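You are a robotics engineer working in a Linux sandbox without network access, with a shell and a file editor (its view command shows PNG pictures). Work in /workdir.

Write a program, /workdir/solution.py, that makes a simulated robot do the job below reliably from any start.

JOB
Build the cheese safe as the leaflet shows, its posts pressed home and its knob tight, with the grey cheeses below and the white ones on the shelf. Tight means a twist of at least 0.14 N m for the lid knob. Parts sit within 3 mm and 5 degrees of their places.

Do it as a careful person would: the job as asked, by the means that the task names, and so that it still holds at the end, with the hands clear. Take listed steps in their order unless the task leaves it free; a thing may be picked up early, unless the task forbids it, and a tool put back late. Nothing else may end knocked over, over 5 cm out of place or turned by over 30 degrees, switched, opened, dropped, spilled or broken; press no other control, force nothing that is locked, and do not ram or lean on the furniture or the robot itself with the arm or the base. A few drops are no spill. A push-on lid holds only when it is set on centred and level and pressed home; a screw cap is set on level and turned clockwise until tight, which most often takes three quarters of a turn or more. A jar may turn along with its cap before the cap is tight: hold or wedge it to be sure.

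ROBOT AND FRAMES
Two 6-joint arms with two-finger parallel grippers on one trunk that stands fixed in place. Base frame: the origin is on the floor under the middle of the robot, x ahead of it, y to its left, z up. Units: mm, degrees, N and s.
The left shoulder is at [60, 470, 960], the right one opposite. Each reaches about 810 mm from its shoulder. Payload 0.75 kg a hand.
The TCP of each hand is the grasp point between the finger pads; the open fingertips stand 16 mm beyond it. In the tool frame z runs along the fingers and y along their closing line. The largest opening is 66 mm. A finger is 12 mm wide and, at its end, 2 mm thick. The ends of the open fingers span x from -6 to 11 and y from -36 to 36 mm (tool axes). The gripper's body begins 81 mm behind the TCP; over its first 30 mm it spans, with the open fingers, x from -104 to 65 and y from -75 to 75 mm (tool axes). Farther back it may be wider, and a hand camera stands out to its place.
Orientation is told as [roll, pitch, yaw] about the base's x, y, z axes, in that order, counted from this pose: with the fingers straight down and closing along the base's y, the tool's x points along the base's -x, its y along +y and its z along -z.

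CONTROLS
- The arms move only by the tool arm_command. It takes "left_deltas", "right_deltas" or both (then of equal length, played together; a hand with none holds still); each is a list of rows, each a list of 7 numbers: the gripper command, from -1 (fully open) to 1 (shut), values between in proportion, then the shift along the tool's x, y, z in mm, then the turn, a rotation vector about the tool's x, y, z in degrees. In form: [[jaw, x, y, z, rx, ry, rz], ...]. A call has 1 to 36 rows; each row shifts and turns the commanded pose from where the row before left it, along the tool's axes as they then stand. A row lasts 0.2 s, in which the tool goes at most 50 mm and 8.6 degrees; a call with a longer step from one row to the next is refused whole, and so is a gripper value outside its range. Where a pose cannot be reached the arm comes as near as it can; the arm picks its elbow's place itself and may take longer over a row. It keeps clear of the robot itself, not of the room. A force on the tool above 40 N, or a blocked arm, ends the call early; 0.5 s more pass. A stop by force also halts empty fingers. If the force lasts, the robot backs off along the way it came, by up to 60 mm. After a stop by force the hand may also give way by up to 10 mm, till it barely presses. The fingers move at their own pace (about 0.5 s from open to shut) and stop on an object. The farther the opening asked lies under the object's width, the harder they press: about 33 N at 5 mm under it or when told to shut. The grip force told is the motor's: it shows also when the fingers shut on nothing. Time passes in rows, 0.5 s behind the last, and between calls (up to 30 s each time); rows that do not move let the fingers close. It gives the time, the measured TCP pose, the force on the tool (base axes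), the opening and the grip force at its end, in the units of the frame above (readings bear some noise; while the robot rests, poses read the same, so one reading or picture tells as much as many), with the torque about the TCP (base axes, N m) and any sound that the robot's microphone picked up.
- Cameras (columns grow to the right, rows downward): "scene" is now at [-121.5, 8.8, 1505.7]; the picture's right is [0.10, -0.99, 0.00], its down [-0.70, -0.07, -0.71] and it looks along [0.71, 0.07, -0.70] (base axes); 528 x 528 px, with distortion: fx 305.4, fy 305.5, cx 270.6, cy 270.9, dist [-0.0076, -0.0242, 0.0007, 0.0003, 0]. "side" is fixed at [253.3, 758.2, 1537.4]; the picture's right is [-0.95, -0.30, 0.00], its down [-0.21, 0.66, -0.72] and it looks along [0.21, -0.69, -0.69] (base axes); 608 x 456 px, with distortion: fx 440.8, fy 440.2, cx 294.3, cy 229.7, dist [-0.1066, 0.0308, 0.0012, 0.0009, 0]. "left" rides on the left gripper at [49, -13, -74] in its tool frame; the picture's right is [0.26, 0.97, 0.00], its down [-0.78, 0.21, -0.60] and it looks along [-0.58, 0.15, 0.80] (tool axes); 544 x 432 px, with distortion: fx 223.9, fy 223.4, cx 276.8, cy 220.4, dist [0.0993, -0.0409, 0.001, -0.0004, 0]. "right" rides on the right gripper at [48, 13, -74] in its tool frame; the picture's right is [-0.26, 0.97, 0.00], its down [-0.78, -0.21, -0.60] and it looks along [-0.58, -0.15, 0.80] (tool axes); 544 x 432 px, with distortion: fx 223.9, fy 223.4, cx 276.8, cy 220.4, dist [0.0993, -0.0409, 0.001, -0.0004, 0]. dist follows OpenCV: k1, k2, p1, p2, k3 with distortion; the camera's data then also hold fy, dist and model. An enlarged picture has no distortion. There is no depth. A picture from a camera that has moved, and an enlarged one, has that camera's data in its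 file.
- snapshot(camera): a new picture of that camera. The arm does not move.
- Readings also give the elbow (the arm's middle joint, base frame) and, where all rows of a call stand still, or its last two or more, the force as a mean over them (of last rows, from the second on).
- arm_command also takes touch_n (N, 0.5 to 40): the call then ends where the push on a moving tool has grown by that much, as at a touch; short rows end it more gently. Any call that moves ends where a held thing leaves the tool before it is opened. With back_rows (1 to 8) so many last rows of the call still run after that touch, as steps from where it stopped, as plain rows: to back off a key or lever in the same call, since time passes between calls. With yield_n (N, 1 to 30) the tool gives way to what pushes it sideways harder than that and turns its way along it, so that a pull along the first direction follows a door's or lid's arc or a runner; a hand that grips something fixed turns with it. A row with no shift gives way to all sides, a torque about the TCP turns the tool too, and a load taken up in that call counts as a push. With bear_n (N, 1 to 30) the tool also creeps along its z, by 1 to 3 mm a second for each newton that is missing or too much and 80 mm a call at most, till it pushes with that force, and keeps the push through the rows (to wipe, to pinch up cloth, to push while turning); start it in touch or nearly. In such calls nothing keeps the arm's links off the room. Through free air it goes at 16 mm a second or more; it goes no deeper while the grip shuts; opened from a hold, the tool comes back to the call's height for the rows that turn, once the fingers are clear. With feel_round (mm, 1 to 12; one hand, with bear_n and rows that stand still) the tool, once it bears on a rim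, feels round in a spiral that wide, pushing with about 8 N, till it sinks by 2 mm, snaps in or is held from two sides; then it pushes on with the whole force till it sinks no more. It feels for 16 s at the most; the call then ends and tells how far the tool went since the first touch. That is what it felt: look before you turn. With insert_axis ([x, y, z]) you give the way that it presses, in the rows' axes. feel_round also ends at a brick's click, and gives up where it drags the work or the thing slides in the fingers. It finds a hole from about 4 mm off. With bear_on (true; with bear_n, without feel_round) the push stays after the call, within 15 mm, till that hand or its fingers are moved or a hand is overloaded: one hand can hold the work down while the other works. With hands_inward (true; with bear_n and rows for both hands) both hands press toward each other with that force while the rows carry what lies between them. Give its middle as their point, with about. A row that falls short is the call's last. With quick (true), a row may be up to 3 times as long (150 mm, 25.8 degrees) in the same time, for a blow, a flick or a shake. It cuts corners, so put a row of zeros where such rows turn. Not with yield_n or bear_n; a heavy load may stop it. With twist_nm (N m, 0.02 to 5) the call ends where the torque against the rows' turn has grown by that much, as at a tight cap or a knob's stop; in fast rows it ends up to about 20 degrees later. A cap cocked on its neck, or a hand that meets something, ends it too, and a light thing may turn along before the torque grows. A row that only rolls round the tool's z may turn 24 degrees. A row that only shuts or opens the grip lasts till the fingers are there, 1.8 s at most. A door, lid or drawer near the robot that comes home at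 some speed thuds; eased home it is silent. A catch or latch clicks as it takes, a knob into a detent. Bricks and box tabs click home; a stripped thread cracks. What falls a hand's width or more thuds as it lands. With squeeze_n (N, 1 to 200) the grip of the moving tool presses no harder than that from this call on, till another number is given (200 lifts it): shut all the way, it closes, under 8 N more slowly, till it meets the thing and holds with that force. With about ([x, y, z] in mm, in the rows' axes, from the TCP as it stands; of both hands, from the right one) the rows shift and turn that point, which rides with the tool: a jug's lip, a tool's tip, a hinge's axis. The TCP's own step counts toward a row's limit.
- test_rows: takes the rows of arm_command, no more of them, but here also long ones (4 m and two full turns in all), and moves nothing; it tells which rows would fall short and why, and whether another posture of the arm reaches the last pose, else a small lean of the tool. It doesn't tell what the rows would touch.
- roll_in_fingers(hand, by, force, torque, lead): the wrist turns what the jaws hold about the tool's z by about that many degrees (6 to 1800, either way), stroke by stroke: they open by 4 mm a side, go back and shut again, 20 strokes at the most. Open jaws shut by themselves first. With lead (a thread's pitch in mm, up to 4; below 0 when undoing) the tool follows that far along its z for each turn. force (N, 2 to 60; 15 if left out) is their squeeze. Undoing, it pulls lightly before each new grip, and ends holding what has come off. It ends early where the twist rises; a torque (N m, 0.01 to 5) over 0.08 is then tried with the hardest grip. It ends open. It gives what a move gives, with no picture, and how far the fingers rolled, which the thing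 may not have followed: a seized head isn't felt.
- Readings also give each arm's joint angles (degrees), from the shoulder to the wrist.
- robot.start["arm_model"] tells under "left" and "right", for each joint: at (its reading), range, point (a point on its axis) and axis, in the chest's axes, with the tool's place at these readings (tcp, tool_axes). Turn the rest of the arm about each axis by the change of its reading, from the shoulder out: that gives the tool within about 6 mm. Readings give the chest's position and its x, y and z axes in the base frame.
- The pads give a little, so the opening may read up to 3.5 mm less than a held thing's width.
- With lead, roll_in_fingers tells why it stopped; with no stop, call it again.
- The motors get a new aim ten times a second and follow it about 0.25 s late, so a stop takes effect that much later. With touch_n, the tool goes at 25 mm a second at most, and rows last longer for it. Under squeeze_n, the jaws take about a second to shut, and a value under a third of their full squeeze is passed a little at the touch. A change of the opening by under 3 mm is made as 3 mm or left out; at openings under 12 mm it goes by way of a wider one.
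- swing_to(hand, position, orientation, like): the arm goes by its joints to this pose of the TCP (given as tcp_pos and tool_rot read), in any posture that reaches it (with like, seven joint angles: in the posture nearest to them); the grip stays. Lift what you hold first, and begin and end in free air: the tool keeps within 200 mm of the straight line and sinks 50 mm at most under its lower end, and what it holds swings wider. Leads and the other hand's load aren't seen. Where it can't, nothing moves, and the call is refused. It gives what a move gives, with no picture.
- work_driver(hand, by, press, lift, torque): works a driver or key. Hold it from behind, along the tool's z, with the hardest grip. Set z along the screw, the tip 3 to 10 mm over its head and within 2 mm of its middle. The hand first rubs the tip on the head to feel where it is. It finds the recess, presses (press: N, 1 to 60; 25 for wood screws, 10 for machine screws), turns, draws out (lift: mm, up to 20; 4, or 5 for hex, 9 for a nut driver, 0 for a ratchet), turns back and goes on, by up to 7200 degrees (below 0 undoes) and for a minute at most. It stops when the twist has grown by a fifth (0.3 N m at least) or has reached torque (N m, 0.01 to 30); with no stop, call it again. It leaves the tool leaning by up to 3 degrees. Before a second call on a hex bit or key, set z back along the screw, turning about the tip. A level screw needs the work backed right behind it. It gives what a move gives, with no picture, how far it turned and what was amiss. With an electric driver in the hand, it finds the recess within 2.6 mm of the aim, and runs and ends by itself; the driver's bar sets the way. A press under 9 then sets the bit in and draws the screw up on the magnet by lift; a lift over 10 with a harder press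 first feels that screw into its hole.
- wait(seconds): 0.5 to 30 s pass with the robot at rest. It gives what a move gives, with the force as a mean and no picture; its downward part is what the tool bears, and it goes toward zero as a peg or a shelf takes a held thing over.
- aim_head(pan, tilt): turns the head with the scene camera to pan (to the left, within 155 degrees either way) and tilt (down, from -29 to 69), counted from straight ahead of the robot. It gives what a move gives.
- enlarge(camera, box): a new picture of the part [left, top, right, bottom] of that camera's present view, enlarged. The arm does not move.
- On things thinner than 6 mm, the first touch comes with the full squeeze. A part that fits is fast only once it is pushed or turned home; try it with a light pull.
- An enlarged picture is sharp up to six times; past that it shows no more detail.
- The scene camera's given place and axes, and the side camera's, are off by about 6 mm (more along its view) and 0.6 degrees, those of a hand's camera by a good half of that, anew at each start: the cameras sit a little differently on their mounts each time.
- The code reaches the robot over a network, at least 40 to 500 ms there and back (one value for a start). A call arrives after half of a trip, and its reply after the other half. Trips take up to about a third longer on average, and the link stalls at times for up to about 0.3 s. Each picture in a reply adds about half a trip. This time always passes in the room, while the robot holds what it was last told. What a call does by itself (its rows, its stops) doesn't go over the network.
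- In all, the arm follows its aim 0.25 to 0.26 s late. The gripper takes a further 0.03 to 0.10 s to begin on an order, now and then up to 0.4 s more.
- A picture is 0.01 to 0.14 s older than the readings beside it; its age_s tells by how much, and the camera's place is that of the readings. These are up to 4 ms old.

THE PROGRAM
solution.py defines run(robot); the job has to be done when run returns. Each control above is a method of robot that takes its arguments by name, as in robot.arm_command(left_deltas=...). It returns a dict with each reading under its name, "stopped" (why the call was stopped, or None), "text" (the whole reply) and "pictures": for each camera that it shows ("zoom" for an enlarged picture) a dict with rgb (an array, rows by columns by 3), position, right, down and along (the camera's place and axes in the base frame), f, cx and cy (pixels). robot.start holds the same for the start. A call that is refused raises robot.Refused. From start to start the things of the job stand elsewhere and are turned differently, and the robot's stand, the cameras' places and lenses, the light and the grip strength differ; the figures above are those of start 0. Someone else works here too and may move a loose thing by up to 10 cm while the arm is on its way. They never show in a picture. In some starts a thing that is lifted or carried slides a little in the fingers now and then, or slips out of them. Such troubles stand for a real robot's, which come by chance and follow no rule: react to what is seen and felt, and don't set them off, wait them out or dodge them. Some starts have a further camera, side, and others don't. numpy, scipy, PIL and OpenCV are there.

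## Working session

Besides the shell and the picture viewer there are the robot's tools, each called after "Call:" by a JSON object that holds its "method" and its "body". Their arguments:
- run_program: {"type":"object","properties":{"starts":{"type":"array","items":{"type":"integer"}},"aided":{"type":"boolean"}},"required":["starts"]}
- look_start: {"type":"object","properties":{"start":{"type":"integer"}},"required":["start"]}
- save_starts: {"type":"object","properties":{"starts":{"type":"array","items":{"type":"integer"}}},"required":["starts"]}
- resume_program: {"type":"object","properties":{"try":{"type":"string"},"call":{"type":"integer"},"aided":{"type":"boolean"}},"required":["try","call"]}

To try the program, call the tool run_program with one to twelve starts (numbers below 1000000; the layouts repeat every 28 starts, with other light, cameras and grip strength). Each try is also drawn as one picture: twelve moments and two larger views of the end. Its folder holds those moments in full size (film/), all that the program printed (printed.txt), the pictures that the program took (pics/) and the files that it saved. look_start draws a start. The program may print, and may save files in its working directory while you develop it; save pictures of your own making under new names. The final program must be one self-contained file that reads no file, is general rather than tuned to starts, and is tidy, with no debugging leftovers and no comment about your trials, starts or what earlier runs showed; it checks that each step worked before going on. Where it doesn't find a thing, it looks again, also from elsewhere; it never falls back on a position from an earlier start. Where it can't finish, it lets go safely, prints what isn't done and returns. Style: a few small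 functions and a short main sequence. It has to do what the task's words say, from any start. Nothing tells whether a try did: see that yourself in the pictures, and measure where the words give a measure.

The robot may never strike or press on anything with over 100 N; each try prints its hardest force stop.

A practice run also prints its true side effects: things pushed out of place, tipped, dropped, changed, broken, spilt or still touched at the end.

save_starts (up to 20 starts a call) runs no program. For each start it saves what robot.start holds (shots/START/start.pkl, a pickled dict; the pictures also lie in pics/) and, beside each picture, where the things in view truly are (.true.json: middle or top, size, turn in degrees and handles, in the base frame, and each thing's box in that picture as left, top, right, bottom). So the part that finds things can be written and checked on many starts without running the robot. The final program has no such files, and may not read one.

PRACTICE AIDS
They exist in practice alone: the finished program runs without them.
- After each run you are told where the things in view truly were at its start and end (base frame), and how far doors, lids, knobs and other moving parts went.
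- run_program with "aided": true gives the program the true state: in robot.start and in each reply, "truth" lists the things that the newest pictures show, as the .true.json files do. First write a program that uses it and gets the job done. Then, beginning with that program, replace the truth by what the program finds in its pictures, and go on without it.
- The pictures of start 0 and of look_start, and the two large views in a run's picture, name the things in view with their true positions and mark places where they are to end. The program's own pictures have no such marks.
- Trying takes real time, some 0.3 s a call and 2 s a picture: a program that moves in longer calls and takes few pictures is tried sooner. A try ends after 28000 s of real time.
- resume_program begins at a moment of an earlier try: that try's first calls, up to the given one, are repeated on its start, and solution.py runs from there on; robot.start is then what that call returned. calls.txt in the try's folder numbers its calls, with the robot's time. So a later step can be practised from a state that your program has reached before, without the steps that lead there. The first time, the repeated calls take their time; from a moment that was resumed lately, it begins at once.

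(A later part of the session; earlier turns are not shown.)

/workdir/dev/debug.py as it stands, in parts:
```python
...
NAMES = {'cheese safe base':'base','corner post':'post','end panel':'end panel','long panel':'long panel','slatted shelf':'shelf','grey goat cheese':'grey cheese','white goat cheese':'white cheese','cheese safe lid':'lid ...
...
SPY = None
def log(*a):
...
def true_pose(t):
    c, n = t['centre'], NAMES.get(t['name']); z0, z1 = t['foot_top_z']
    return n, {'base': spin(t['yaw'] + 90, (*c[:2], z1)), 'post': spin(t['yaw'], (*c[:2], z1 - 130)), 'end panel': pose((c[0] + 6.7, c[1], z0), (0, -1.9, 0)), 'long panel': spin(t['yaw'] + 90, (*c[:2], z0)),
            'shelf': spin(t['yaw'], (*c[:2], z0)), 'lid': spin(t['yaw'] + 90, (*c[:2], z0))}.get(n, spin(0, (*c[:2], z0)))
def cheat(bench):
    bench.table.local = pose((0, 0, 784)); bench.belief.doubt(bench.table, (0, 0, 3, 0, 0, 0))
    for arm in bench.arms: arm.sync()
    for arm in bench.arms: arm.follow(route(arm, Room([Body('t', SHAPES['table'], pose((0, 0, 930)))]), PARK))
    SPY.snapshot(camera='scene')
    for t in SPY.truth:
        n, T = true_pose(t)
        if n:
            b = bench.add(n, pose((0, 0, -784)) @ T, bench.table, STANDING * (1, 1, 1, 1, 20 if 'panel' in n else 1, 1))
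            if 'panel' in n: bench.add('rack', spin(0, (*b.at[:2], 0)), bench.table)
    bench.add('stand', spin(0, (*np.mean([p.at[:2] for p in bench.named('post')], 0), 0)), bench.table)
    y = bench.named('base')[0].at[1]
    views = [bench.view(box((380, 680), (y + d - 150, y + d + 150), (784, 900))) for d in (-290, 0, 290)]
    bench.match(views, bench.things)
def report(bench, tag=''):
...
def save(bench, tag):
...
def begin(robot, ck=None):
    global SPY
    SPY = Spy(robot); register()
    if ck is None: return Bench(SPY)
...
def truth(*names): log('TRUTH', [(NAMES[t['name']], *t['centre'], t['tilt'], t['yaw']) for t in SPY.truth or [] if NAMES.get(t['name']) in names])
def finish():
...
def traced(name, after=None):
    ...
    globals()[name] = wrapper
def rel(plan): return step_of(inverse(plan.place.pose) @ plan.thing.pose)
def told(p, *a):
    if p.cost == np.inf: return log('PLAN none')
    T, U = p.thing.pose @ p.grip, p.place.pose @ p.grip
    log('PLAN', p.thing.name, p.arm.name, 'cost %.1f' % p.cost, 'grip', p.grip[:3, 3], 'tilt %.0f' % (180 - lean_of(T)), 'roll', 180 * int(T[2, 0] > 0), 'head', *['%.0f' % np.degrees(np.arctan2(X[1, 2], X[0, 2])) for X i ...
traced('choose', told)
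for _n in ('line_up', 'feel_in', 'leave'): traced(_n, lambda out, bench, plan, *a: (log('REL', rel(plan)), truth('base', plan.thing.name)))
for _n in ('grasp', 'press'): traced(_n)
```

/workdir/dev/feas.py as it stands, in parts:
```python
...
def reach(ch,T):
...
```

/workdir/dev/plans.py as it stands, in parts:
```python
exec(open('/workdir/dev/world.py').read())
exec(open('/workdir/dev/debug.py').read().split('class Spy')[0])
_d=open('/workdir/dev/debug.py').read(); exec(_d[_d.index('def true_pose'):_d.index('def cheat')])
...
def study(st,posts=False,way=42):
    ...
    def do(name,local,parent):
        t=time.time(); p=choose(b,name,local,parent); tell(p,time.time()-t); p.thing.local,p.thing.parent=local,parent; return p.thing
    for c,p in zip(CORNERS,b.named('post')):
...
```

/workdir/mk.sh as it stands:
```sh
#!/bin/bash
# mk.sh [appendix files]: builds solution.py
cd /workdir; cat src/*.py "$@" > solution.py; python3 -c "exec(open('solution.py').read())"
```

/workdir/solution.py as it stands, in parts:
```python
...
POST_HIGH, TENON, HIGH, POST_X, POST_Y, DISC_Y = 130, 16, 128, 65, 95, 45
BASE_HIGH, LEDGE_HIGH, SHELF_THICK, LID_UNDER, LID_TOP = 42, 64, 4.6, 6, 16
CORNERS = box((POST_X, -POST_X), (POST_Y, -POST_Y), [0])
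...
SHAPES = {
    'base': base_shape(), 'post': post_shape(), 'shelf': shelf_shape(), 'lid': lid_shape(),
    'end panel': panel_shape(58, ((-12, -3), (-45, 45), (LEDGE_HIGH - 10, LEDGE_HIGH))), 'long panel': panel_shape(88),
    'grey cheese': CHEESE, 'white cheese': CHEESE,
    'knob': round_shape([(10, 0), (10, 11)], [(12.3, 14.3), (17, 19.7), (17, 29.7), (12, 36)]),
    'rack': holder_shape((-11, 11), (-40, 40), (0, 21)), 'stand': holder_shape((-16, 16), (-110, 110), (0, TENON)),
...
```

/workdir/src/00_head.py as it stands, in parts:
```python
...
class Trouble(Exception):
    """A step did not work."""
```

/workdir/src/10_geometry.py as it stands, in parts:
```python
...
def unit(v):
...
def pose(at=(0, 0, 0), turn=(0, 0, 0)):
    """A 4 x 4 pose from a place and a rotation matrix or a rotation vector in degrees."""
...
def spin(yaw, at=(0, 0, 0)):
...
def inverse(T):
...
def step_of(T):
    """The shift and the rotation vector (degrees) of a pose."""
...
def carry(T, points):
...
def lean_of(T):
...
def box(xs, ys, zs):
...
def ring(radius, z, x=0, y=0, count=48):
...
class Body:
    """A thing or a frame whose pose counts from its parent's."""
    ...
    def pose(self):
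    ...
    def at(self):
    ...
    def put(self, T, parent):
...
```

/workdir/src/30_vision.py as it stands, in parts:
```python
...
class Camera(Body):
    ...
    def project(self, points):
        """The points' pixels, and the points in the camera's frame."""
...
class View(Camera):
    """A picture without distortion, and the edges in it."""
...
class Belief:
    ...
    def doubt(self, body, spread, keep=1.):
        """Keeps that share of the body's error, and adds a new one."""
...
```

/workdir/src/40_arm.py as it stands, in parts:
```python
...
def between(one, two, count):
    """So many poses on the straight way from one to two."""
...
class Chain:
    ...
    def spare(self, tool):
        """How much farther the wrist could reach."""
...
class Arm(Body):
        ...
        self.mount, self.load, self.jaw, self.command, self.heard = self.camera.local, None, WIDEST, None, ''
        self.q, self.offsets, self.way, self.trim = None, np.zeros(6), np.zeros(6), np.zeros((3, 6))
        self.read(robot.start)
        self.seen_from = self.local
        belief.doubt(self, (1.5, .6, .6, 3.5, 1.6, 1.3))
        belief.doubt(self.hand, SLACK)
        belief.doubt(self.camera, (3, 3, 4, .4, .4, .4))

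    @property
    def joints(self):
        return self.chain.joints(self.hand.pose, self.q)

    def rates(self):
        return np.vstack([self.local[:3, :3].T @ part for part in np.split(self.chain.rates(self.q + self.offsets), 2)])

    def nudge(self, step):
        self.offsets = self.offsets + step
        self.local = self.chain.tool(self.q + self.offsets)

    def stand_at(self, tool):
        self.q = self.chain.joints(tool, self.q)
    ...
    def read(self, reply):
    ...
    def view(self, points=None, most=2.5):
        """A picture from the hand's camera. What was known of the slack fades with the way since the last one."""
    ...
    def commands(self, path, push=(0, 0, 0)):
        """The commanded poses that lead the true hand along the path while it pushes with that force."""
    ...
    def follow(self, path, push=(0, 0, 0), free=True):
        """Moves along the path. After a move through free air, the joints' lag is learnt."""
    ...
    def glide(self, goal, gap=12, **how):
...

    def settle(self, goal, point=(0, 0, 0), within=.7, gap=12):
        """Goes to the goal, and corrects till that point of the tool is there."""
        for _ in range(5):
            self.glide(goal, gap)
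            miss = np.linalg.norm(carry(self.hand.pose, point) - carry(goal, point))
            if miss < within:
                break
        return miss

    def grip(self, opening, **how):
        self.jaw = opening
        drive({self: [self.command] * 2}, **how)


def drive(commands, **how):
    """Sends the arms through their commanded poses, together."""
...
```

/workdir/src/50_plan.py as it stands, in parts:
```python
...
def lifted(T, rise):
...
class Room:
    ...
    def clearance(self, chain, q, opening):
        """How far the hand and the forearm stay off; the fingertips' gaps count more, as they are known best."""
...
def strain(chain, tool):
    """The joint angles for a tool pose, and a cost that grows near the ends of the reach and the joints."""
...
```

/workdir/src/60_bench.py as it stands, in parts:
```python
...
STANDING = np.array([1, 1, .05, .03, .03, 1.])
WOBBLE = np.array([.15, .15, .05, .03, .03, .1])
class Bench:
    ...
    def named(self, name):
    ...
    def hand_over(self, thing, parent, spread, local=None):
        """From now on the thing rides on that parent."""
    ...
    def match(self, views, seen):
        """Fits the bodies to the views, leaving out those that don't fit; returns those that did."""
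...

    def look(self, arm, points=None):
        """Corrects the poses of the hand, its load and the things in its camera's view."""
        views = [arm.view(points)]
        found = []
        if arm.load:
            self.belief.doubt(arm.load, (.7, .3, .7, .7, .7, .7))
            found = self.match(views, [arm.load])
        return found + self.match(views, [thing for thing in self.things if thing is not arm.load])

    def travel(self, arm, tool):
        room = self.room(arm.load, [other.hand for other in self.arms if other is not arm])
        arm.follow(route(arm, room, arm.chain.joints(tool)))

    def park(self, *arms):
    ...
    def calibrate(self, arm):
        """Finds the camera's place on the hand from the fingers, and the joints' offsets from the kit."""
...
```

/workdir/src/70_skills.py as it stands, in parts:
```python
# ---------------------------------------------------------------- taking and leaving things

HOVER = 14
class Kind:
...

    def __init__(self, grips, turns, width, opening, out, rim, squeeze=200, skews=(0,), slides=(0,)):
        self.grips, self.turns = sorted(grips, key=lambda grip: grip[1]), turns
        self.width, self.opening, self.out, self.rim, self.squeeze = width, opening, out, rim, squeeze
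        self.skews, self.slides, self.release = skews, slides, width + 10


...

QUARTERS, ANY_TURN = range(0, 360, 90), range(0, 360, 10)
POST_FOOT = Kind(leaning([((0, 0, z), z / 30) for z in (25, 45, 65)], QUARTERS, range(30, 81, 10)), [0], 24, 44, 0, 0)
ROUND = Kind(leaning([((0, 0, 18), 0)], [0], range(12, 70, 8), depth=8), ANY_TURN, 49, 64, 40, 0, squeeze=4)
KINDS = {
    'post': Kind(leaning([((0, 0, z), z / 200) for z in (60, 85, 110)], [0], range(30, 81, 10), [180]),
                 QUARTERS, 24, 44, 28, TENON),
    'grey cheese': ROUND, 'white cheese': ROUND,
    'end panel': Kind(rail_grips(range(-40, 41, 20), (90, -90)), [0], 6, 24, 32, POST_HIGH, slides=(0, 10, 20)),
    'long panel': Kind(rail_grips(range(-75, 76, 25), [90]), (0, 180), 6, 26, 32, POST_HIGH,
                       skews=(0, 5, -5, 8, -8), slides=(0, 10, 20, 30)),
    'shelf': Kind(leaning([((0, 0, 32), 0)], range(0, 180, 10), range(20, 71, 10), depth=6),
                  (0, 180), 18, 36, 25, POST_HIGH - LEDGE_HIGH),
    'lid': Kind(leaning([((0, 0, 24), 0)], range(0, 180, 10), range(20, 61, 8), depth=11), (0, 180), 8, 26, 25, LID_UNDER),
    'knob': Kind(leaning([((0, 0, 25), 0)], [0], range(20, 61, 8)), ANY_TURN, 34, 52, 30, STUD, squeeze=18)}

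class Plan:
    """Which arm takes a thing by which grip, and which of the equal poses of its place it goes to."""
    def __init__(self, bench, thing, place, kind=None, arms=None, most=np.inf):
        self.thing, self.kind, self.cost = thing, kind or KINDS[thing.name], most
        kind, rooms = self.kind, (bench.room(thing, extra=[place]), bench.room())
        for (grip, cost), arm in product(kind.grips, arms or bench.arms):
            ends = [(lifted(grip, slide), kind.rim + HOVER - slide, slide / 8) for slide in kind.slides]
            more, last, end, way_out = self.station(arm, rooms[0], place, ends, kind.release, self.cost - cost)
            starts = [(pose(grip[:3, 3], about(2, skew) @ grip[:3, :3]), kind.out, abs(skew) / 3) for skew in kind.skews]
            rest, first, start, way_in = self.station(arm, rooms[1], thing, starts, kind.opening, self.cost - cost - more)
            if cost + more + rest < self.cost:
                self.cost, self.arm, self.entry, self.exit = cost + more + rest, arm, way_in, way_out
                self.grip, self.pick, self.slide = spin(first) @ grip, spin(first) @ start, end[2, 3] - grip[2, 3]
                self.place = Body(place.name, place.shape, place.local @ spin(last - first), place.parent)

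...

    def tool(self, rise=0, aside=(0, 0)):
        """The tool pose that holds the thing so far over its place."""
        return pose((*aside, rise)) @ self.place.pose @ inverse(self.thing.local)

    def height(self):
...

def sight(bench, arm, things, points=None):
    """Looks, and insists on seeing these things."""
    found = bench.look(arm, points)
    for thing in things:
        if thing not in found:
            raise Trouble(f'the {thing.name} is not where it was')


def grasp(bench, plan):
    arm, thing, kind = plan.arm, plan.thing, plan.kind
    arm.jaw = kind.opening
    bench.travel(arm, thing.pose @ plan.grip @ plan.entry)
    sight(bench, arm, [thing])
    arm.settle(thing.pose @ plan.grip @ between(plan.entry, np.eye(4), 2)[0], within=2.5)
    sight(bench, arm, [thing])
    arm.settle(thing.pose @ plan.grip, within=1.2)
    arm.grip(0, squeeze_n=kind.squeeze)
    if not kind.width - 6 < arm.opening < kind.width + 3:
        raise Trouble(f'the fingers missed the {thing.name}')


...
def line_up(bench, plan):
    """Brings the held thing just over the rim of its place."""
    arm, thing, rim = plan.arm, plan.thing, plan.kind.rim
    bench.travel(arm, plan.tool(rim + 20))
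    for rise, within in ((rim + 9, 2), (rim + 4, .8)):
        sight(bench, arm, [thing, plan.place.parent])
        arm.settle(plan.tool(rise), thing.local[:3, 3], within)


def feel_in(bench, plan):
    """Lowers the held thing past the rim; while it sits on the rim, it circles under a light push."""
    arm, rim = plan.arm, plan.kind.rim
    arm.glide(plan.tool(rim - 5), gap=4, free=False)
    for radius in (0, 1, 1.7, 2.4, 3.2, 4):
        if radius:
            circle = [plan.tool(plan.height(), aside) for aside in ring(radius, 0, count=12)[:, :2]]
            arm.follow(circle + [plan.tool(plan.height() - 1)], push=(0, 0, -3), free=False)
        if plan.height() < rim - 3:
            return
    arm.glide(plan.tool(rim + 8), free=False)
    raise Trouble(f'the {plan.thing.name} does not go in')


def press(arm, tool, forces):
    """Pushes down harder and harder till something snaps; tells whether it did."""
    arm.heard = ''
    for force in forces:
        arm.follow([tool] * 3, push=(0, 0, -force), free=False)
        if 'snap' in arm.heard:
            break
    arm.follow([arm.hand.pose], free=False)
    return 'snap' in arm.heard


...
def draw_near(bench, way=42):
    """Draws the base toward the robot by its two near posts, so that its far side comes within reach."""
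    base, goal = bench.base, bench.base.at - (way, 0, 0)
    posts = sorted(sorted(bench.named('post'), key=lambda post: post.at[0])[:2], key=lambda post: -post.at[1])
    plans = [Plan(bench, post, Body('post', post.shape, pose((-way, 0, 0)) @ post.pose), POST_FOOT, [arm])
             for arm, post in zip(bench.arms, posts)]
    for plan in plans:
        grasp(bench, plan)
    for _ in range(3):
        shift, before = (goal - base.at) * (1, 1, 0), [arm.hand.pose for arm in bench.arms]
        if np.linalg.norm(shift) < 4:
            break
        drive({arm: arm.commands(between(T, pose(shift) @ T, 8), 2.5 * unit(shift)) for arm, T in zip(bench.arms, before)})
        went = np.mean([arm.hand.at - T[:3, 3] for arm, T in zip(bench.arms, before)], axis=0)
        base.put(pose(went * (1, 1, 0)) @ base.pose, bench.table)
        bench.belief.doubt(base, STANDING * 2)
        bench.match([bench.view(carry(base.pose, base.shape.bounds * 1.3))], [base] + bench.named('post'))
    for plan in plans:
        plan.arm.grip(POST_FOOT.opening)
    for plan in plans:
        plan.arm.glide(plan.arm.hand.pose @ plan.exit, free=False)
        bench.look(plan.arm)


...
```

```bash
cd /workdir && python3 - <<'E'
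s=open('src/70_skills.py').read()
a=s.index('def sight(')
open('src/70_kinds.py','w').write(s[:a].rstrip()+'''


def choose(bench, things, place):
    """The best plan for one of these things; where the way by a resting place is better, the plan to go there."""
    best = min((Plan(bench, thing, place, most=60) for thing in things), key=lambda plan: plan.cost)
    cost = best.cost - 4
    for thing, spot in product(things, resting_places(bench, place) if cost > 4 else ()):
        first, home = Plan(bench, thing, spot, most=cost), (thing.local, thing.parent)
        thing.local, thing.parent = spot.local, spot.parent
        second = Plan(bench, thing, place, most=cost - first.cost)
        thing.local, thing.parent = home
        if first.arm and second.arm:
            best, cost, first.final = first, first.cost + second.cost, False
    if best.arm is None:
        raise Trouble(f'the {place.name} is out of reach')
    return best


def resting_places(bench, place):
    """Where one hand can leave a thing for the other."""
    if place.name == 'lid':
        return [Body('lid', place.shape, pose((-22, y, POST_HIGH)), bench.base) for y in (-35, 35)]
    if place.name in ('grey cheese', 'white cheese', 'knob'):
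        return [Body(place.name, place.shape, pose((-4, y, TENON)), *bench.named('stand')) for y in (0, -60, 60)]
    return []
''')
s=open('src/70_kinds.py').read()
s=s.replace("self.thing, self.kind, self.cost = thing, kind or KINDS[thing.name], most","self.thing, self.kind, self.cost, self.arm, self.final = thing, kind or KINDS[thing.name], most, None, True")
open('src/70_kinds.py','w').write(s)
E
rm src/70_skills.py
cat > src/80_skills.py <<'E'

# ---------------------------------------------------------------- taking and leaving things

def sight(bench, arm, things, points=None):
    """Looks, and insists on seeing these things."""
    found = bench.look(arm, points)
    for thing in things:
        if thing not in found:
            raise Trouble(f'the {thing.name} is not where it was')


def grasp(bench, plan):
    arm, thing, kind = plan.arm, plan.thing, plan.kind
    arm.jaw = kind.opening
    bench.travel(arm, thing.pose @ plan.pick @ plan.entry)
    sight(bench, arm, [thing])
    arm.glide(thing.pose @ plan.pick @ between(plan.entry, np.eye(4), 2)[0])
    sight(bench, arm, [thing])
    arm.settle(thing.pose @ plan.pick, within=1.3)
    arm.grip(0, squeeze_n=kind.squeeze)
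    if not kind.width - 4.5 < arm.opening < kind.width + 3:
        raise Trouble(f'the fingers missed the {thing.name}')


def take(bench, plan):
    arm, thing = plan.arm, plan.thing
    bench.park(*[other for other in bench.arms if other is not arm])
    grasp(bench, plan)
    arm.load = thing
    bench.hand_over(thing, arm.hand, (1.2, 1.2, 1.2, 1.5, 1.5, 1.5), inverse(plan.grip))
    arm.glide(lifted(arm.hand.pose, plan.kind.out), free=False)
    sight(bench, arm, [thing])


def line_up(bench, plan):
    """Brings the held thing just over the rim of its place."""
    arm, thing, rim = plan.arm, plan.thing, plan.rim
    mouth = carry(plan.place.pose, thing.shape.bounds + (0, 0, rim))
    for rise, within in ((rim + 8, 2), (rim + 4, .8)):
        sight(bench, arm, [thing], mouth)
        arm.settle(plan.tool(rise), thing.local[:3, 3], within, upright=.3)


def feel_in(plan):
    """Lowers the held thing past the rim; while it sits on the rim, it circles under a light push."""
    arm, rim = plan.arm, plan.rim
    arm.glide(plan.tool(rim - 6), gap=4, free=False)
    for radius in (0, 1, 1.7, 2.4, 3.2, 4):
        if radius:
            circle = [plan.tool(plan.height(), aside) for aside in ring(radius, 0, count=12)[:, :2]]
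            arm.follow(circle + [plan.tool(plan.height() - 1)], push=(0, 0, -3), free=False)
        if plan.height() < rim - 3:
            return True
    return False


def lower(bench, plan):
    """Leads the held thing down to its seat, looking on the way; tells whether it got there."""
    for rise in np.arange(plan.rim - 16, plan.slide + 10, -40):
        plan.arm.glide(plan.tool(rise), gap=6, free=False)
        sight(bench, plan.arm, [plan.thing])
        if plan.height() > rise + 7:
            return False
    plan.arm.glide(plan.tool(plan.slide + 2), gap=6, free=False)
    plan.arm.glide(plan.tool(plan.slide - 1), gap=3, free=False)
    return plan.height() < plan.slide + 5


def put_in(bench, plan):
    arm = plan.arm
    bench.travel(arm, plan.tool(plan.rim + HOVER))
    for _ in range(3):
        line_up(bench, plan)
        if (not plan.rim or feel_in(plan)) and lower(bench, plan):
            return
        arm.glide(plan.tool(plan.rim + HOVER), free=False)
    raise Trouble(f'the {plan.thing.name} does not go in')


def press(arm, tool, forces):
    """Pushes down harder and harder till something snaps; tells whether it did."""
    arm.heard = ''
    for force in forces:
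        arm.follow([tool] * 3, push=(0, 0, -force), free=False)
        if 'snap' in arm.heard:
            break
    arm.follow([arm.hand.pose], free=False)
    return 'snap' in arm.heard


def press_post(bench, plan):
    press(plan.arm, plan.tool(-1), (8, 14, 19, 24))


def screw_knob(bench, plan):
    arm, knob = plan.arm, plan.thing
    room = bench.room(knob)

    def tool(angle):
        return plan.place.pose @ spin(angle, (0, 0, plan.height())) @ inverse(knob.local)

    def reachable(angle):
        q, cost = strain(arm.chain, tool(angle))
        return cost < 1.2 and room.clearance(arm.chain, q, plan.kind.release) > 5

    ends = [0, 0]
    for k, way in enumerate((-5, 5)):
        while ends[1] - ends[0] < 120 and abs(ends[k]) < 90 and reachable(ends[k] + way):
            ends[k] += way
    log('ENDS', ends)
    angle = 0
    for stroke in range(9):
        for part in np.array_split(np.arange(angle, ends[0] - 1, -2.5), 3):
            if len(part):
                arm.follow([tool(a) for a in part], push=(0, 0, -3), free=False)
                log('TURN', stroke, part[-1], 'h %.1f' % plan.height(), 'T', SPY.last[arm.name + '_torque'], rel(plan))
        arm.grip(plan.kind.release)
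        hold = inverse(knob.local)
        bench.hand_over(knob, plan.place.parent, (.3, .3, 1, .3, .3, 0), pose((0, 0, LID_TOP + plan.height())))
        for part in np.array_split(np.arange(ends[0], ends[1] + 1, 5), 2):
            arm.follow([plan.place.pose @ spin(a, (0, 0, plan.height())) @ hold for a in part])
            log('BACK', part[-1], 'T', SPY.last[arm.name + '_torque'])
        arm.load = None
        bench.look(arm); truth('knob', 'lid', 'base'); log('KNOB h %.2f' % plan.height())
        arm.settle(plan.place.pose @ spin(ends[1], (0, 0, plan.height())) @ hold, within=1.3)
        arm.grip(0, squeeze_n=plan.kind.squeeze)
        knob.local, knob.parent, arm.load, angle = inverse(hold), arm.hand, knob, ends[1]


FASTEN = {'post': press_post, 'knob': screw_knob}


def leave(bench, plan):
    """Lets go, draws back and tells how far the thing sits off its place."""
    arm, thing = plan.arm, plan.thing
    arm.grip(plan.kind.release)
    arm.load = None
    bench.hand_over(thing, plan.place.parent, plan.kind.play, plan.place.local)
    arm.glide(arm.hand.pose @ plan.exit, free=False)
    bench.belief.doubt(bench.base, WOBBLE * 3)
    sight(bench, arm, [thing], carry(thing.pose, thing.shape.bounds))
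    return step_of(inverse(plan.place.pose) @ thing.pose)


def mount(bench, name, local, parent):
    """Brings a part of that name to its place, trying again when something goes wrong."""
    place = Body(name, SHAPES[name], local, parent)
    things = [thing for thing in bench.named(name) if thing.parent is bench.table]
    for _ in range(5):
        try:
            plan = choose(bench, things, place)
            things = [plan.thing]
            take(bench, plan)
            if name == 'knob' and plan.final:
                bench.travel(plan.arm, plan.tool(plan.rim + HOVER))
                line_up(bench, plan)
                log('IN', feel_in(plan), plan.height())
            else:
                put_in(bench, plan)
            if plan.final and name in FASTEN:
                FASTEN[name](bench, plan)
            leave(bench, plan)
            if plan.final:
                return plan.thing
        except Trouble as trouble:
            recover(bench, trouble)
    raise Trouble(f'the {name} is not in its place')


def draw_near(bench, way=41):
    """Draws the base toward the robot by its two near posts, so that its far side comes within reach."""
    base, goal = bench.base, bench.base.at - (way, 0, 0)
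    posts = sorted(sorted(bench.named('post'), key=lambda post: post.at[0])[:2], key=lambda post: -post.at[1])
    plans = [Plan(bench, post, Body('post', post.shape, pose((-way, 0, 0)) @ post.pose), POST_FOOT, [arm])
             for arm, post in zip(bench.arms, posts)]
    for plan in plans:
        grasp(bench, plan)
    for _ in range(3):
        shift, before = (goal - base.at) * (1, 1, 0), [arm.hand.pose for arm in bench.arms]
        if np.linalg.norm(shift) < 4:
            break
        drive({arm: arm.commands(between(T, pose(shift) @ T, 8), 2.5 * unit(shift)) for arm, T in zip(bench.arms, before)})
        went = np.mean([arm.hand.at - T[:3, 3] for arm, T in zip(bench.arms, before)], axis=0)
        base.put(pose(went * (1, 1, 0)) @ base.pose, bench.table)
        bench.belief.doubt(base, STANDING * 2)
        bench.match([bench.view(carry(base.pose, base.shape.bounds * 1.3))], [base] + bench.named('post'))
    for plan in plans:
        plan.arm.grip(POST_FOOT.opening)
    for plan in plans:
        plan.arm.glide(plan.arm.hand.pose @ plan.exit, free=False)
        bench.look(plan.arm)
E
python3 - <<'E'
s=open('src/70_kinds.py').read()
s=s.replace("# ---------------------------------------------------------------- taking and leaving things","# ---------------------------------------------------------------- how each part is handled")
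s=s.replace("""    def tool(self, rise=0""","""    @property
    def rim(self):
        return self.kind.rim * self.final

    def tool(self, rise=0""")
s=s.replace("out, rim, squeeze=200, skews=(0,), slides=(0,)):","out, rim, play, squeeze=200, skews=(0,), slides=(0,)):")
s=s.replace("self.skews, self.slides, self.release = skews, slides, width + 10","self.play, self.skews, self.slides, self.release = np.array(play), skews, slides, width + 10")
s=s.replace("[0], 24, 44, 0, 0)","[0], 24, 44, 0, 0, STANDING)")
s=s.replace("49, 64, 40, 0, squeeze=4)","49, 64, 40, 0, STANDING * 2, squeeze=4)")
s=s.replace("QUARTERS, 24, 44, 28, TENON)","QUARTERS, 24, 44, 28, TENON, (.2, .2, 1, .2, .2, .5))")
s=s.replace("6, 24, 32, POST_HIGH, slides","6, 24, 32, POST_HIGH, IN_GROOVES, slides")
s=s.replace("6, 26, 32, POST_HIGH,","6, 26, 32, POST_HIGH, IN_GROOVES,")
s=s.replace("18, 36, 25, POST_HIGH - LEDGE_HIGH)","18, 36, 25, POST_HIGH - LEDGE_HIGH, (1.5, 1.5, 2, 1, 1, 1))")
s=s.replace("8, 26, 25, LID_UNDER)","8, 26, 25, LID_UNDER, (2, 2, 2, 1, 1, 1))")
s=s.replace("30, STUD, squeeze=18)","30, STUD, (1, 1, 2, 1, 1, 0), squeeze=18)")
s=s.replace("QUARTERS, ANY_TURN = range(0, 360, 90), range(0, 360, 10)","QUARTERS, ANY_TURN, IN_GROOVES = range(0, 360, 90), range(0, 360, 10), (.5, .7, 4, .5, .3, .3)")
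open('src/70_kinds.py','w').write(s)

s=open('src/40_arm.py').read()
a=s.index('    def settle('); b=s.index('    def grip(')
s=s[:a]+'''    def settle(self, goal, point=(0, 0, 0), within=.7, upright=.8):
        """Goes to the goal, and corrects till that point of the tool is there; a miss in height counts less."""
        for _ in range(4):
            self.glide(goal)
            if np.linalg.norm((carry(self.hand.pose, point) - carry(goal, point)) * (1, 1, upright)) < within:
                break

'''+s[b:]
open('src/40_arm.py','w').write(s)

s=open('src/60_bench.py').read()
a=s.index('    def look('); b=s.index('    def travel(')
s=s[:a]+'''    def panorama(self):
        """Three enlarged pictures side by side, which show the whole work top."""
        side = self.eye.size[0] / 3
        top = self.eye.project(carry(self.table.pose, [(490, 0, 30)]))[0][0, 1] - side / 2
        tiles = [self.robot.enlarge(camera='scene', box=[k * side, round(top), (k + 1) * side, round(top) + side])
                 ['pictures']['zoom'] for k in range(3)]
        log('TILES', [(t['f'], t['cx'], t['cy'], t['rgb'].shape) for t in tiles])
        return View({**tiles[0], 'rgb': np.hstack([tile['rgb'] for tile in tiles])}, self.eye)

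    def look(self, arm, points=None):
        """Corrects the poses of the hand, its load and the things in its view; the head looks at the points too."""
        views, found = [arm.view()], []
        if arm.load:
            self.belief.doubt(arm.load, (.7, .3, .7, .7, .7, .7))
            found = self.match(views, [arm.load])
        found += self.match(views, [thing for thing in self.things if thing is not arm.load])
        if points is not None:
            found += self.match([self.view(points)], self.things)
        return found

'''+s[b:]
open('src/60_bench.py','w').write(s)

s=open('dev/debug.py').read()
a=s.index('def rel(plan)')
s=s[:a]+'''def rel(plan): return step_of(inverse(plan.place.pose) @ plan.thing.pose)
def told(p, *a):
    T, U = p.thing.pose @ p.pick, p.place.pose @ p.grip
    log('PLAN', p.thing.name, p.arm.name, 'final' if p.final else 'RELAY', 'cost %.1f' % p.cost, 'grip', p.grip[:3, 3], 'tilt %.0f' % (180 - lean_of(T)), 'roll', 180 * int(T[2, 0] > 0), 'head', *['%.0f' % np.degrees(np.arctan2(X[1, 2], X[0, 2])) for X in (T, U)], 'spare', *['%.0f' % p.arm.chain.spare(X) for X in (T, U)], 'slide %.0f' % p.slide)
traced('choose', told)
for _n in ('line_up', 'feel_in', 'lower'): traced(_n, lambda out, *a: log('REL', out, rel(a[-1])))
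traced('leave', lambda out, bench, plan: (log('LEFT', plan.thing.name, out), truth('base', plan.thing.name)))
for _n in ('grasp', 'press', 'put_in'): traced(_n)
def keep_panorama(bench, tag):
    v = bench.panorama(); os.makedirs('pano', exist_ok=True); SPY.snapshot(camera='scene')
    pickle.dump(dict(name='scene', rgb=cv2.imencode('.png', v.rgb[..., ::-1])[1], f=v.f, cx=v.centre[0], cy=v.centre[1], T=v.pose, head=bench.head.pose, truth=SPY.truth, bodies=[(b.name, b.pose, b.parent.name) for b in bench.things]), open('pano/%s.pkl' % tag, 'wb'))
    return v
'''
s=s.replace('''    y = bench.named('base')[0].at[1]
    views = [bench.view(box((380, 680), (y + d - 150, y + d + 150), (784, 900))) for d in (-290, 0, 290)]
    bench.match(views, bench.things)''','''    bench.match([keep_panorama(bench, 'start')], bench.things)''')
s=s.replace("    SPY.snapshot(camera='scene')\n    for t in SPY.truth:","    SPY.snapshot(camera='scene')\n    for t in SPY.truth:")
s=s.replace("'lid': spin(t['yaw'] + 90, (*c[:2], z0))}.get(n, spin(0, (*c[:2], z0)))","'lid': spin(t['yaw'] + 90, (*c[:2], z0))}.get(n, spin(0, (*c[:2], z0)))")
open('dev/debug.py','w').write(s)
E
cat > dev/exp.py <<'E'
def recover(bench, trouble):
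    log('TROUBLE', trouble, traceback.format_exc()[-600:])
    if any(arm.load for arm in bench.arms) or 'not where' not in str(trouble):
        raise RuntimeError(trouble)
    bench.park(*bench.arms)
    keep_panorama(bench, 'moved%d' % SPY.n)
    moved = 0
    for t in SPY.truth:
        n, T = true_pose(t)
        same = bench.named(n)
        if n and all(np.linalg.norm((b.at - T[:3, 3])[:2]) > 6 for b in same):
            others = [true_pose(u)[1][:2, 3] for u in SPY.truth if NAMES.get(u['name']) == n]
            b = max(same, key=lambda b: min(np.linalg.norm(b.at[:2] - o) for o in others))
            log('MOVED', n, b.at, T[:3, 3]); moved += 1
            bench.hand_over(b, bench.table, STANDING * 2, pose((0, 0, -784)) @ T)
    if not moved: raise RuntimeError(trouble)
def steps(bench):
    base = bench.base
    for k, corner in enumerate(CORNERS): yield 'post%d' % k, lambda: mount(bench, 'post', pose(corner), base)
    yield 'near', lambda: draw_near(bench)
    for y in (-DISC_Y, DISC_Y): yield 'grey%d' % (y > 0), lambda: mount(bench, 'grey cheese', pose((0, y, 0)), base)
    for s in (1, -1): yield 'end%d' % (s < 0), lambda: mount(bench, 'end panel', spin(90 * s, (0, POST_Y * s, 0)), base)
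    yield 'shelf', lambda: mount(bench, 'shelf', spin(90, (0, 0, LEDGE_HIGH)), base)
    shelf, = bench.named('shelf')
    for y in (-DISC_Y, DISC_Y): yield 'white%d' % (y > 0), lambda: mount(bench, 'white cheese', pose((y * np.sign(shelf.local[1, 0]), 0, SHELF_THICK)), shelf)
    for x in (POST_X, -POST_X): yield 'long%d' % (x < 0), lambda: mount(bench, 'long panel', pose((x, 0, 0)), base)
    yield 'lid', lambda: mount(bench, 'lid', pose((0, 0, POST_HIGH - LID_UNDER)), base)
    yield 'knob', lambda: mount(bench, 'knob', pose((0, 0, LID_TOP)), *bench.named('lid'))
RESUME = None
def run(robot):
    bench = begin(robot, RESUME and '/workdir/runs/%s/ck/%s.pkl' % RESUME)
    tag = 'start'
    try:
        if not RESUME:
            cheat(bench); report(bench)
            for arm in bench.arms:
                bench.calibrate(arm); report(bench); bench.park(arm)
            save(bench, 'cal')
        skip = RESUME and RESUME[1] != 'cal'
        for tag, step in steps(bench):
            if not skip:
                log('STEP', tag); step(); report(bench); save(bench, tag)
            elif tag == RESUME[1]: skip = False
        bench.park(*bench.arms); keep_panorama(bench, 'end')
    except Exception as e:
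        log(traceback.format_exc()); print(tag, repr(e)[:80])
    finish()
E
./mk.sh dev/debug.py dev/exp.py; sed -i 's/p=choose(b,name,local,parent); tell(p,time.time()-t);/T=[x for x in b.named(name) if x.parent is b.table]; P=Body(name,SHAPES[name],local,parent); p=choose(b,T,P); tell(p,time.time()-t)\n        if not p.final: p.thing.local,p.thing.parent=p.place.local,p.place.parent; p=choose(b,[p.thing],P); print("      then",end=""); tell(p,0)\n       /' dev/plans.py;  (python3 dev/plans.py 22 6 3 > /tmp/p1 &  python3 dev/plans.py 0 1 > /tmp/p2; wait); cat /tmp/p1 /tmp/p2 | grep -E "start|cheese|lid|knob"
```

```text
start 22 y0 -70.0 21
   grey cheese r cost 3.6 grip [-5. -6. 22.] tilt 44 roll 180 head 50 -40 spare 36 38 37 slide 0 0.8s
   grey cheese l cost 1.2 grip [-1.  7. 23.] tilt 36 roll 180 head -80 -20 spare 111 114 113 slide 0 2.9s
      then   grey cheese r cost 1.3 grip [-5.  6. 22.] tilt 44 roll 180 head 10 90 spare 129 58 57 slide 0 0.0s
   end panel l cost 4.5 grip [ -0.   7. 121.] tilt 50 roll 180 head -88 -0 spare 43 56 11 slide 10 0.6s
   end panel r cost 1.4 grip [ -0.  -6. 124.] tilt 30 roll 180 head 87 0 spare 55 113 48 slide 0 0.1s
   shelf l cost 8.1 grip [-1. -2. 38.] tilt 50 roll 0 head 60 -30 spare 148 34 15 slide 0 0.5s
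   white cheese l cost 6.8 grip [ 0.  4. 25.] tilt 52 roll 0 head -90 -70 spare 187 9 7 slide 0 0.7s
   white cheese l cost 1.1 grip [-1.  6. 24.] tilt 28 roll 180 head -80 -30 spare 136 105 104 slide 0 3.2s
      then   white cheese r cost 2.2 grip [-2.  1. 26.] tilt 36 roll 0 head 10 70 spare 112 59 55 slide 0 0.0s
   long panel r cost 11.0 grip [ -0. -58. 120.] tilt 60 roll 180 head 82 90 spare 18 46 10 slide 20 0.8s
   long panel l cost 9.0 grip [  0.  58. 120.] tilt 60 roll 180 head -82 -90 spare 20 95 55 slide 20 1.0s
   lid r cost 1.9 grip [-3. -7. 32.] tilt 28 roll 180 head -115 70 spare 163 48 40 slide 0 0.4s
   knob r cost 0.9 grip [-4.  3. 26.] tilt 44 roll 180 head -40 70 spare 179 88 79 slide 0 0.3s
start 6 y0 -20.0 21
   grey cheese l cost 2.1 grip [-8. -0. 22.] tilt 44 roll 180 head 0 -40 spare 274 45 44 slide 0 0.5s
   grey cheese l cost 1.2 grip [-2.  6. 24.] tilt 28 roll 180 head -70 -30 spare 132 96 95 slide 0 2.8s
      then   grey cheese r cost 1.8 grip [-7.  4. 22.] tilt 44 roll 180 head 10 90 spare 138 29 29 slide 0 0.0s
   end panel l cost 2.1 grip [ -0.   7. 122.] tilt 40 roll 180 head -88 0 spare 47 77 21 slide 0 0.5s
   end panel r cost 1.7 grip [ -0.  -7. 122.] tilt 40 roll 180 head 88 -0 spare 55 106 48 slide 0 0.1s
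   shelf l cost 1.7 grip [-2. -6. 35.] tilt 40 roll 180 head 70 -20 spare 159 39 18 slide 0 0.2s
   white cheese l cost 2.5 grip [ 0.  4. 25.] tilt 52 roll 0 head -90 -70 spare 212 44 42 slide 0 0.8s
   white cheese l cost 1.1 grip [-1.  6. 24.] tilt 28 roll 180 head -80 -10 spare 152 126 124 slide 0 3.2s
      then   white cheese r cost 2.6 grip [-2.  1. 26.] tilt 36 roll 0 head 30 70 spare 96 27 24 slide 0 0.0s
   long panel r cost 11.0 grip [ -0. -83. 119.] tilt 70 roll 180 head 82 90 spare 23 47 19 slide 30 0.7s
   long panel l cost 8.7 grip [  0.   8. 120.] tilt 60 roll 180 head -82 -90 spare 20 97 55 slide 10 0.9s
   lid r cost 2.1 grip [-3. -9. 30.] tilt 44 roll 180 head 60 70 spare 277 68 62 slide 0 0.5s
   knob r cost 1.0 grip [-3. -4. 26.] tilt 44 roll 180 head 50 20 spare 155 62 54 slide 0 0.3s
start 3 y0 30.0 21
   grey cheese l cost 1.8 grip [-4.  7. 22.] tilt 44 roll 180 head -60 -90 spare 314 35 35 slide 0 0.7s
   grey cheese l cost 6.5 grip [-0. -1. 26.] tilt 12 roll 0 head -90 0 spare 99 24 22 slide 0 0.3s
   end panel l cost 1.6 grip [ -0.   6. 124.] tilt 30 roll 180 head -87 -0 spare 48 87 25 slide 0 0.6s
   end panel r cost 2.6 grip [ -0.  -7. 122.] tilt 40 roll 180 head 88 -0 spare 44 69 15 slide 0 0.2s
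   shelf l cost 1.2 grip [ 2.  6. 35.] tilt 40 roll 180 head -110 -20 spare 142 78 54 slide 0 0.2s
   white cheese l cost 2.2 grip [-4. -2. 25.] tilt 52 roll 0 head 30 -80 spare 222 60 58 slide 0 0.9s
   white cheese l cost 10.8 grip [ 1.  0. 26.] tilt 12 roll 0 head 10 -70 spare 151 15 11 slide 0 3.2s
   long panel l cost 11.0 grip [  0.  83. 119.] tilt 70 roll 180 head -82 -90 spare 22 50 22 slide 30 0.7s
   long panel r cost 8.8 grip [ -0. -58. 120.] tilt 60 roll 180 head 82 90 spare 23 118 77 slide 20 0.9s
   lid r cost 2.2 grip [-3. -9. 30.] tilt 44 roll 180 head 73 70 spare 248 38 32 slide 0 0.6s
   knob r cost 1.2 grip [-4.  2. 26.] tilt 44 roll 180 head -30 30 spare 141 35 28 slide 0 0.3s
start 0 y0 80.0 21
   grey cheese l cost 1.3 grip [-5. -5. 23.] tilt 36 roll 180 head 50 -90 spare 242 50 49 slide 0 0.9s
   grey cheese l cost 4.1 grip [-1.  2. 26.] tilt 36 roll 0 head -50 50 spare 186 24 22 slide 0 0.4s
   end panel l cost 1.3 grip [ -0.   6. 124.] tilt 30 roll 180 head -87 -0 spare 56 119 54 slide 0 0.6s
   end panel r cost 4.9 grip [ -0. -47. 121.] tilt 50 roll 180 head 88 0 spare 51 66 22 slide 20 0.2s
   shelf l cost 1.0 grip [ 0.  6. 35.] tilt 40 roll 180 head -90 -0 spare 177 86 62 slide 0 0.2s
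   white cheese l cost 1.8 grip [-4. -4. 24.] tilt 20 roll 180 head 40 -70 spare 171 21 17 slide 0 0.8s
   white cheese l cost 1.1 grip [ 1.  7. 23.] tilt 36 roll 180 head -100 0 spare 210 159 158 slide 0 3.2s
      then   white cheese l cost 3.2 grip [-0. -1. 26.] tilt 12 roll 0 head -10 -90 spare 115 34 30 slide 0 0.0s
   long panel l cost 10.7 grip [  0.  58. 120.] tilt 60 roll 180 head -82 -90 spare 17 49 13 slide 20 0.8s
   long panel r cost 9.1 grip [ -0. -58. 120.] tilt 60 roll 180 head 82 90 spare 19 88 50 slide 20 1.0s
   lid r cost 3.6 grip [-3. -6. 33.] tilt 52 roll 0 head 55 60 spare 265 32 27 slide 0 0.7s
   knob r cost 2.4 grip [-1. -1. 30.] tilt 52 roll 0 head 60 50 spare 143 27 20 slide 0 0.5s
start 1 y0 130.0 21
   grey cheese l cost 1.2 grip [ 1.  7. 23.] tilt 36 roll 180 head -100 -90 spare 256 77 75 slide 0 0.9s
   grey cheese l cost 1.6 grip [-2.  4. 25.] tilt 12 roll 180 head -60 90 spare 157 28 26 slide 0 0.3s
   end panel l cost 1.3 grip [ -0.   6. 124.] tilt 30 roll 180 head -87 -0 spare 59 147 79 slide 0 0.6s
   end panel r cost 7.2 grip [ -0. -46. 124.] tilt 70 roll 0 head 89 -0 spare 50 48 17 slide 20 0.4s
   shelf l cost 1.0 grip [ 0.  6. 35.] tilt 40 roll 180 head -90 -0 spare 161 122 97 slide 0 0.2s
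   white cheese l cost 1.2 grip [-1.  5. 24.] tilt 20 roll 180 head -80 -70 spare 167 51 47 slide 0 0.7s
   white cheese l cost 1.6 grip [ 2.  5. 24.] tilt 20 roll 180 head -110 60 spare 210 33 30 slide 0 0.4s
   long panel l cost 10.3 grip [  0.   8. 120.] tilt 60 roll 180 head -82 -90 spare 17 51 13 slide 10 0.9s
   long panel r cost 10.6 grip [ -0. -83. 120.] tilt 60 roll 180 head 82 90 spare 15 71 35 slide 30 1.1s
   lid r cost 3.5 grip [-3. -6. 33.] tilt 52 roll 0 head 60 60 spare 241 34 28 slide 0 2.8s
      then   lid l cost 1.8 grip [-2.  6. 33.] tilt 20 roll 180 head -70 -70 spare 51 54 46 slide 0 0.0s
   knob r cost 1.1 grip [-5.  2. 26.] tilt 44 roll 180 head -20 30 spare 124 90 89 slide 0 2.4s
      then   knob l cost 0.8 grip [-2.  4. 24.] tilt 60 roll 180 head -10 10 spare 200 122 115 slide 0 0.0s
```

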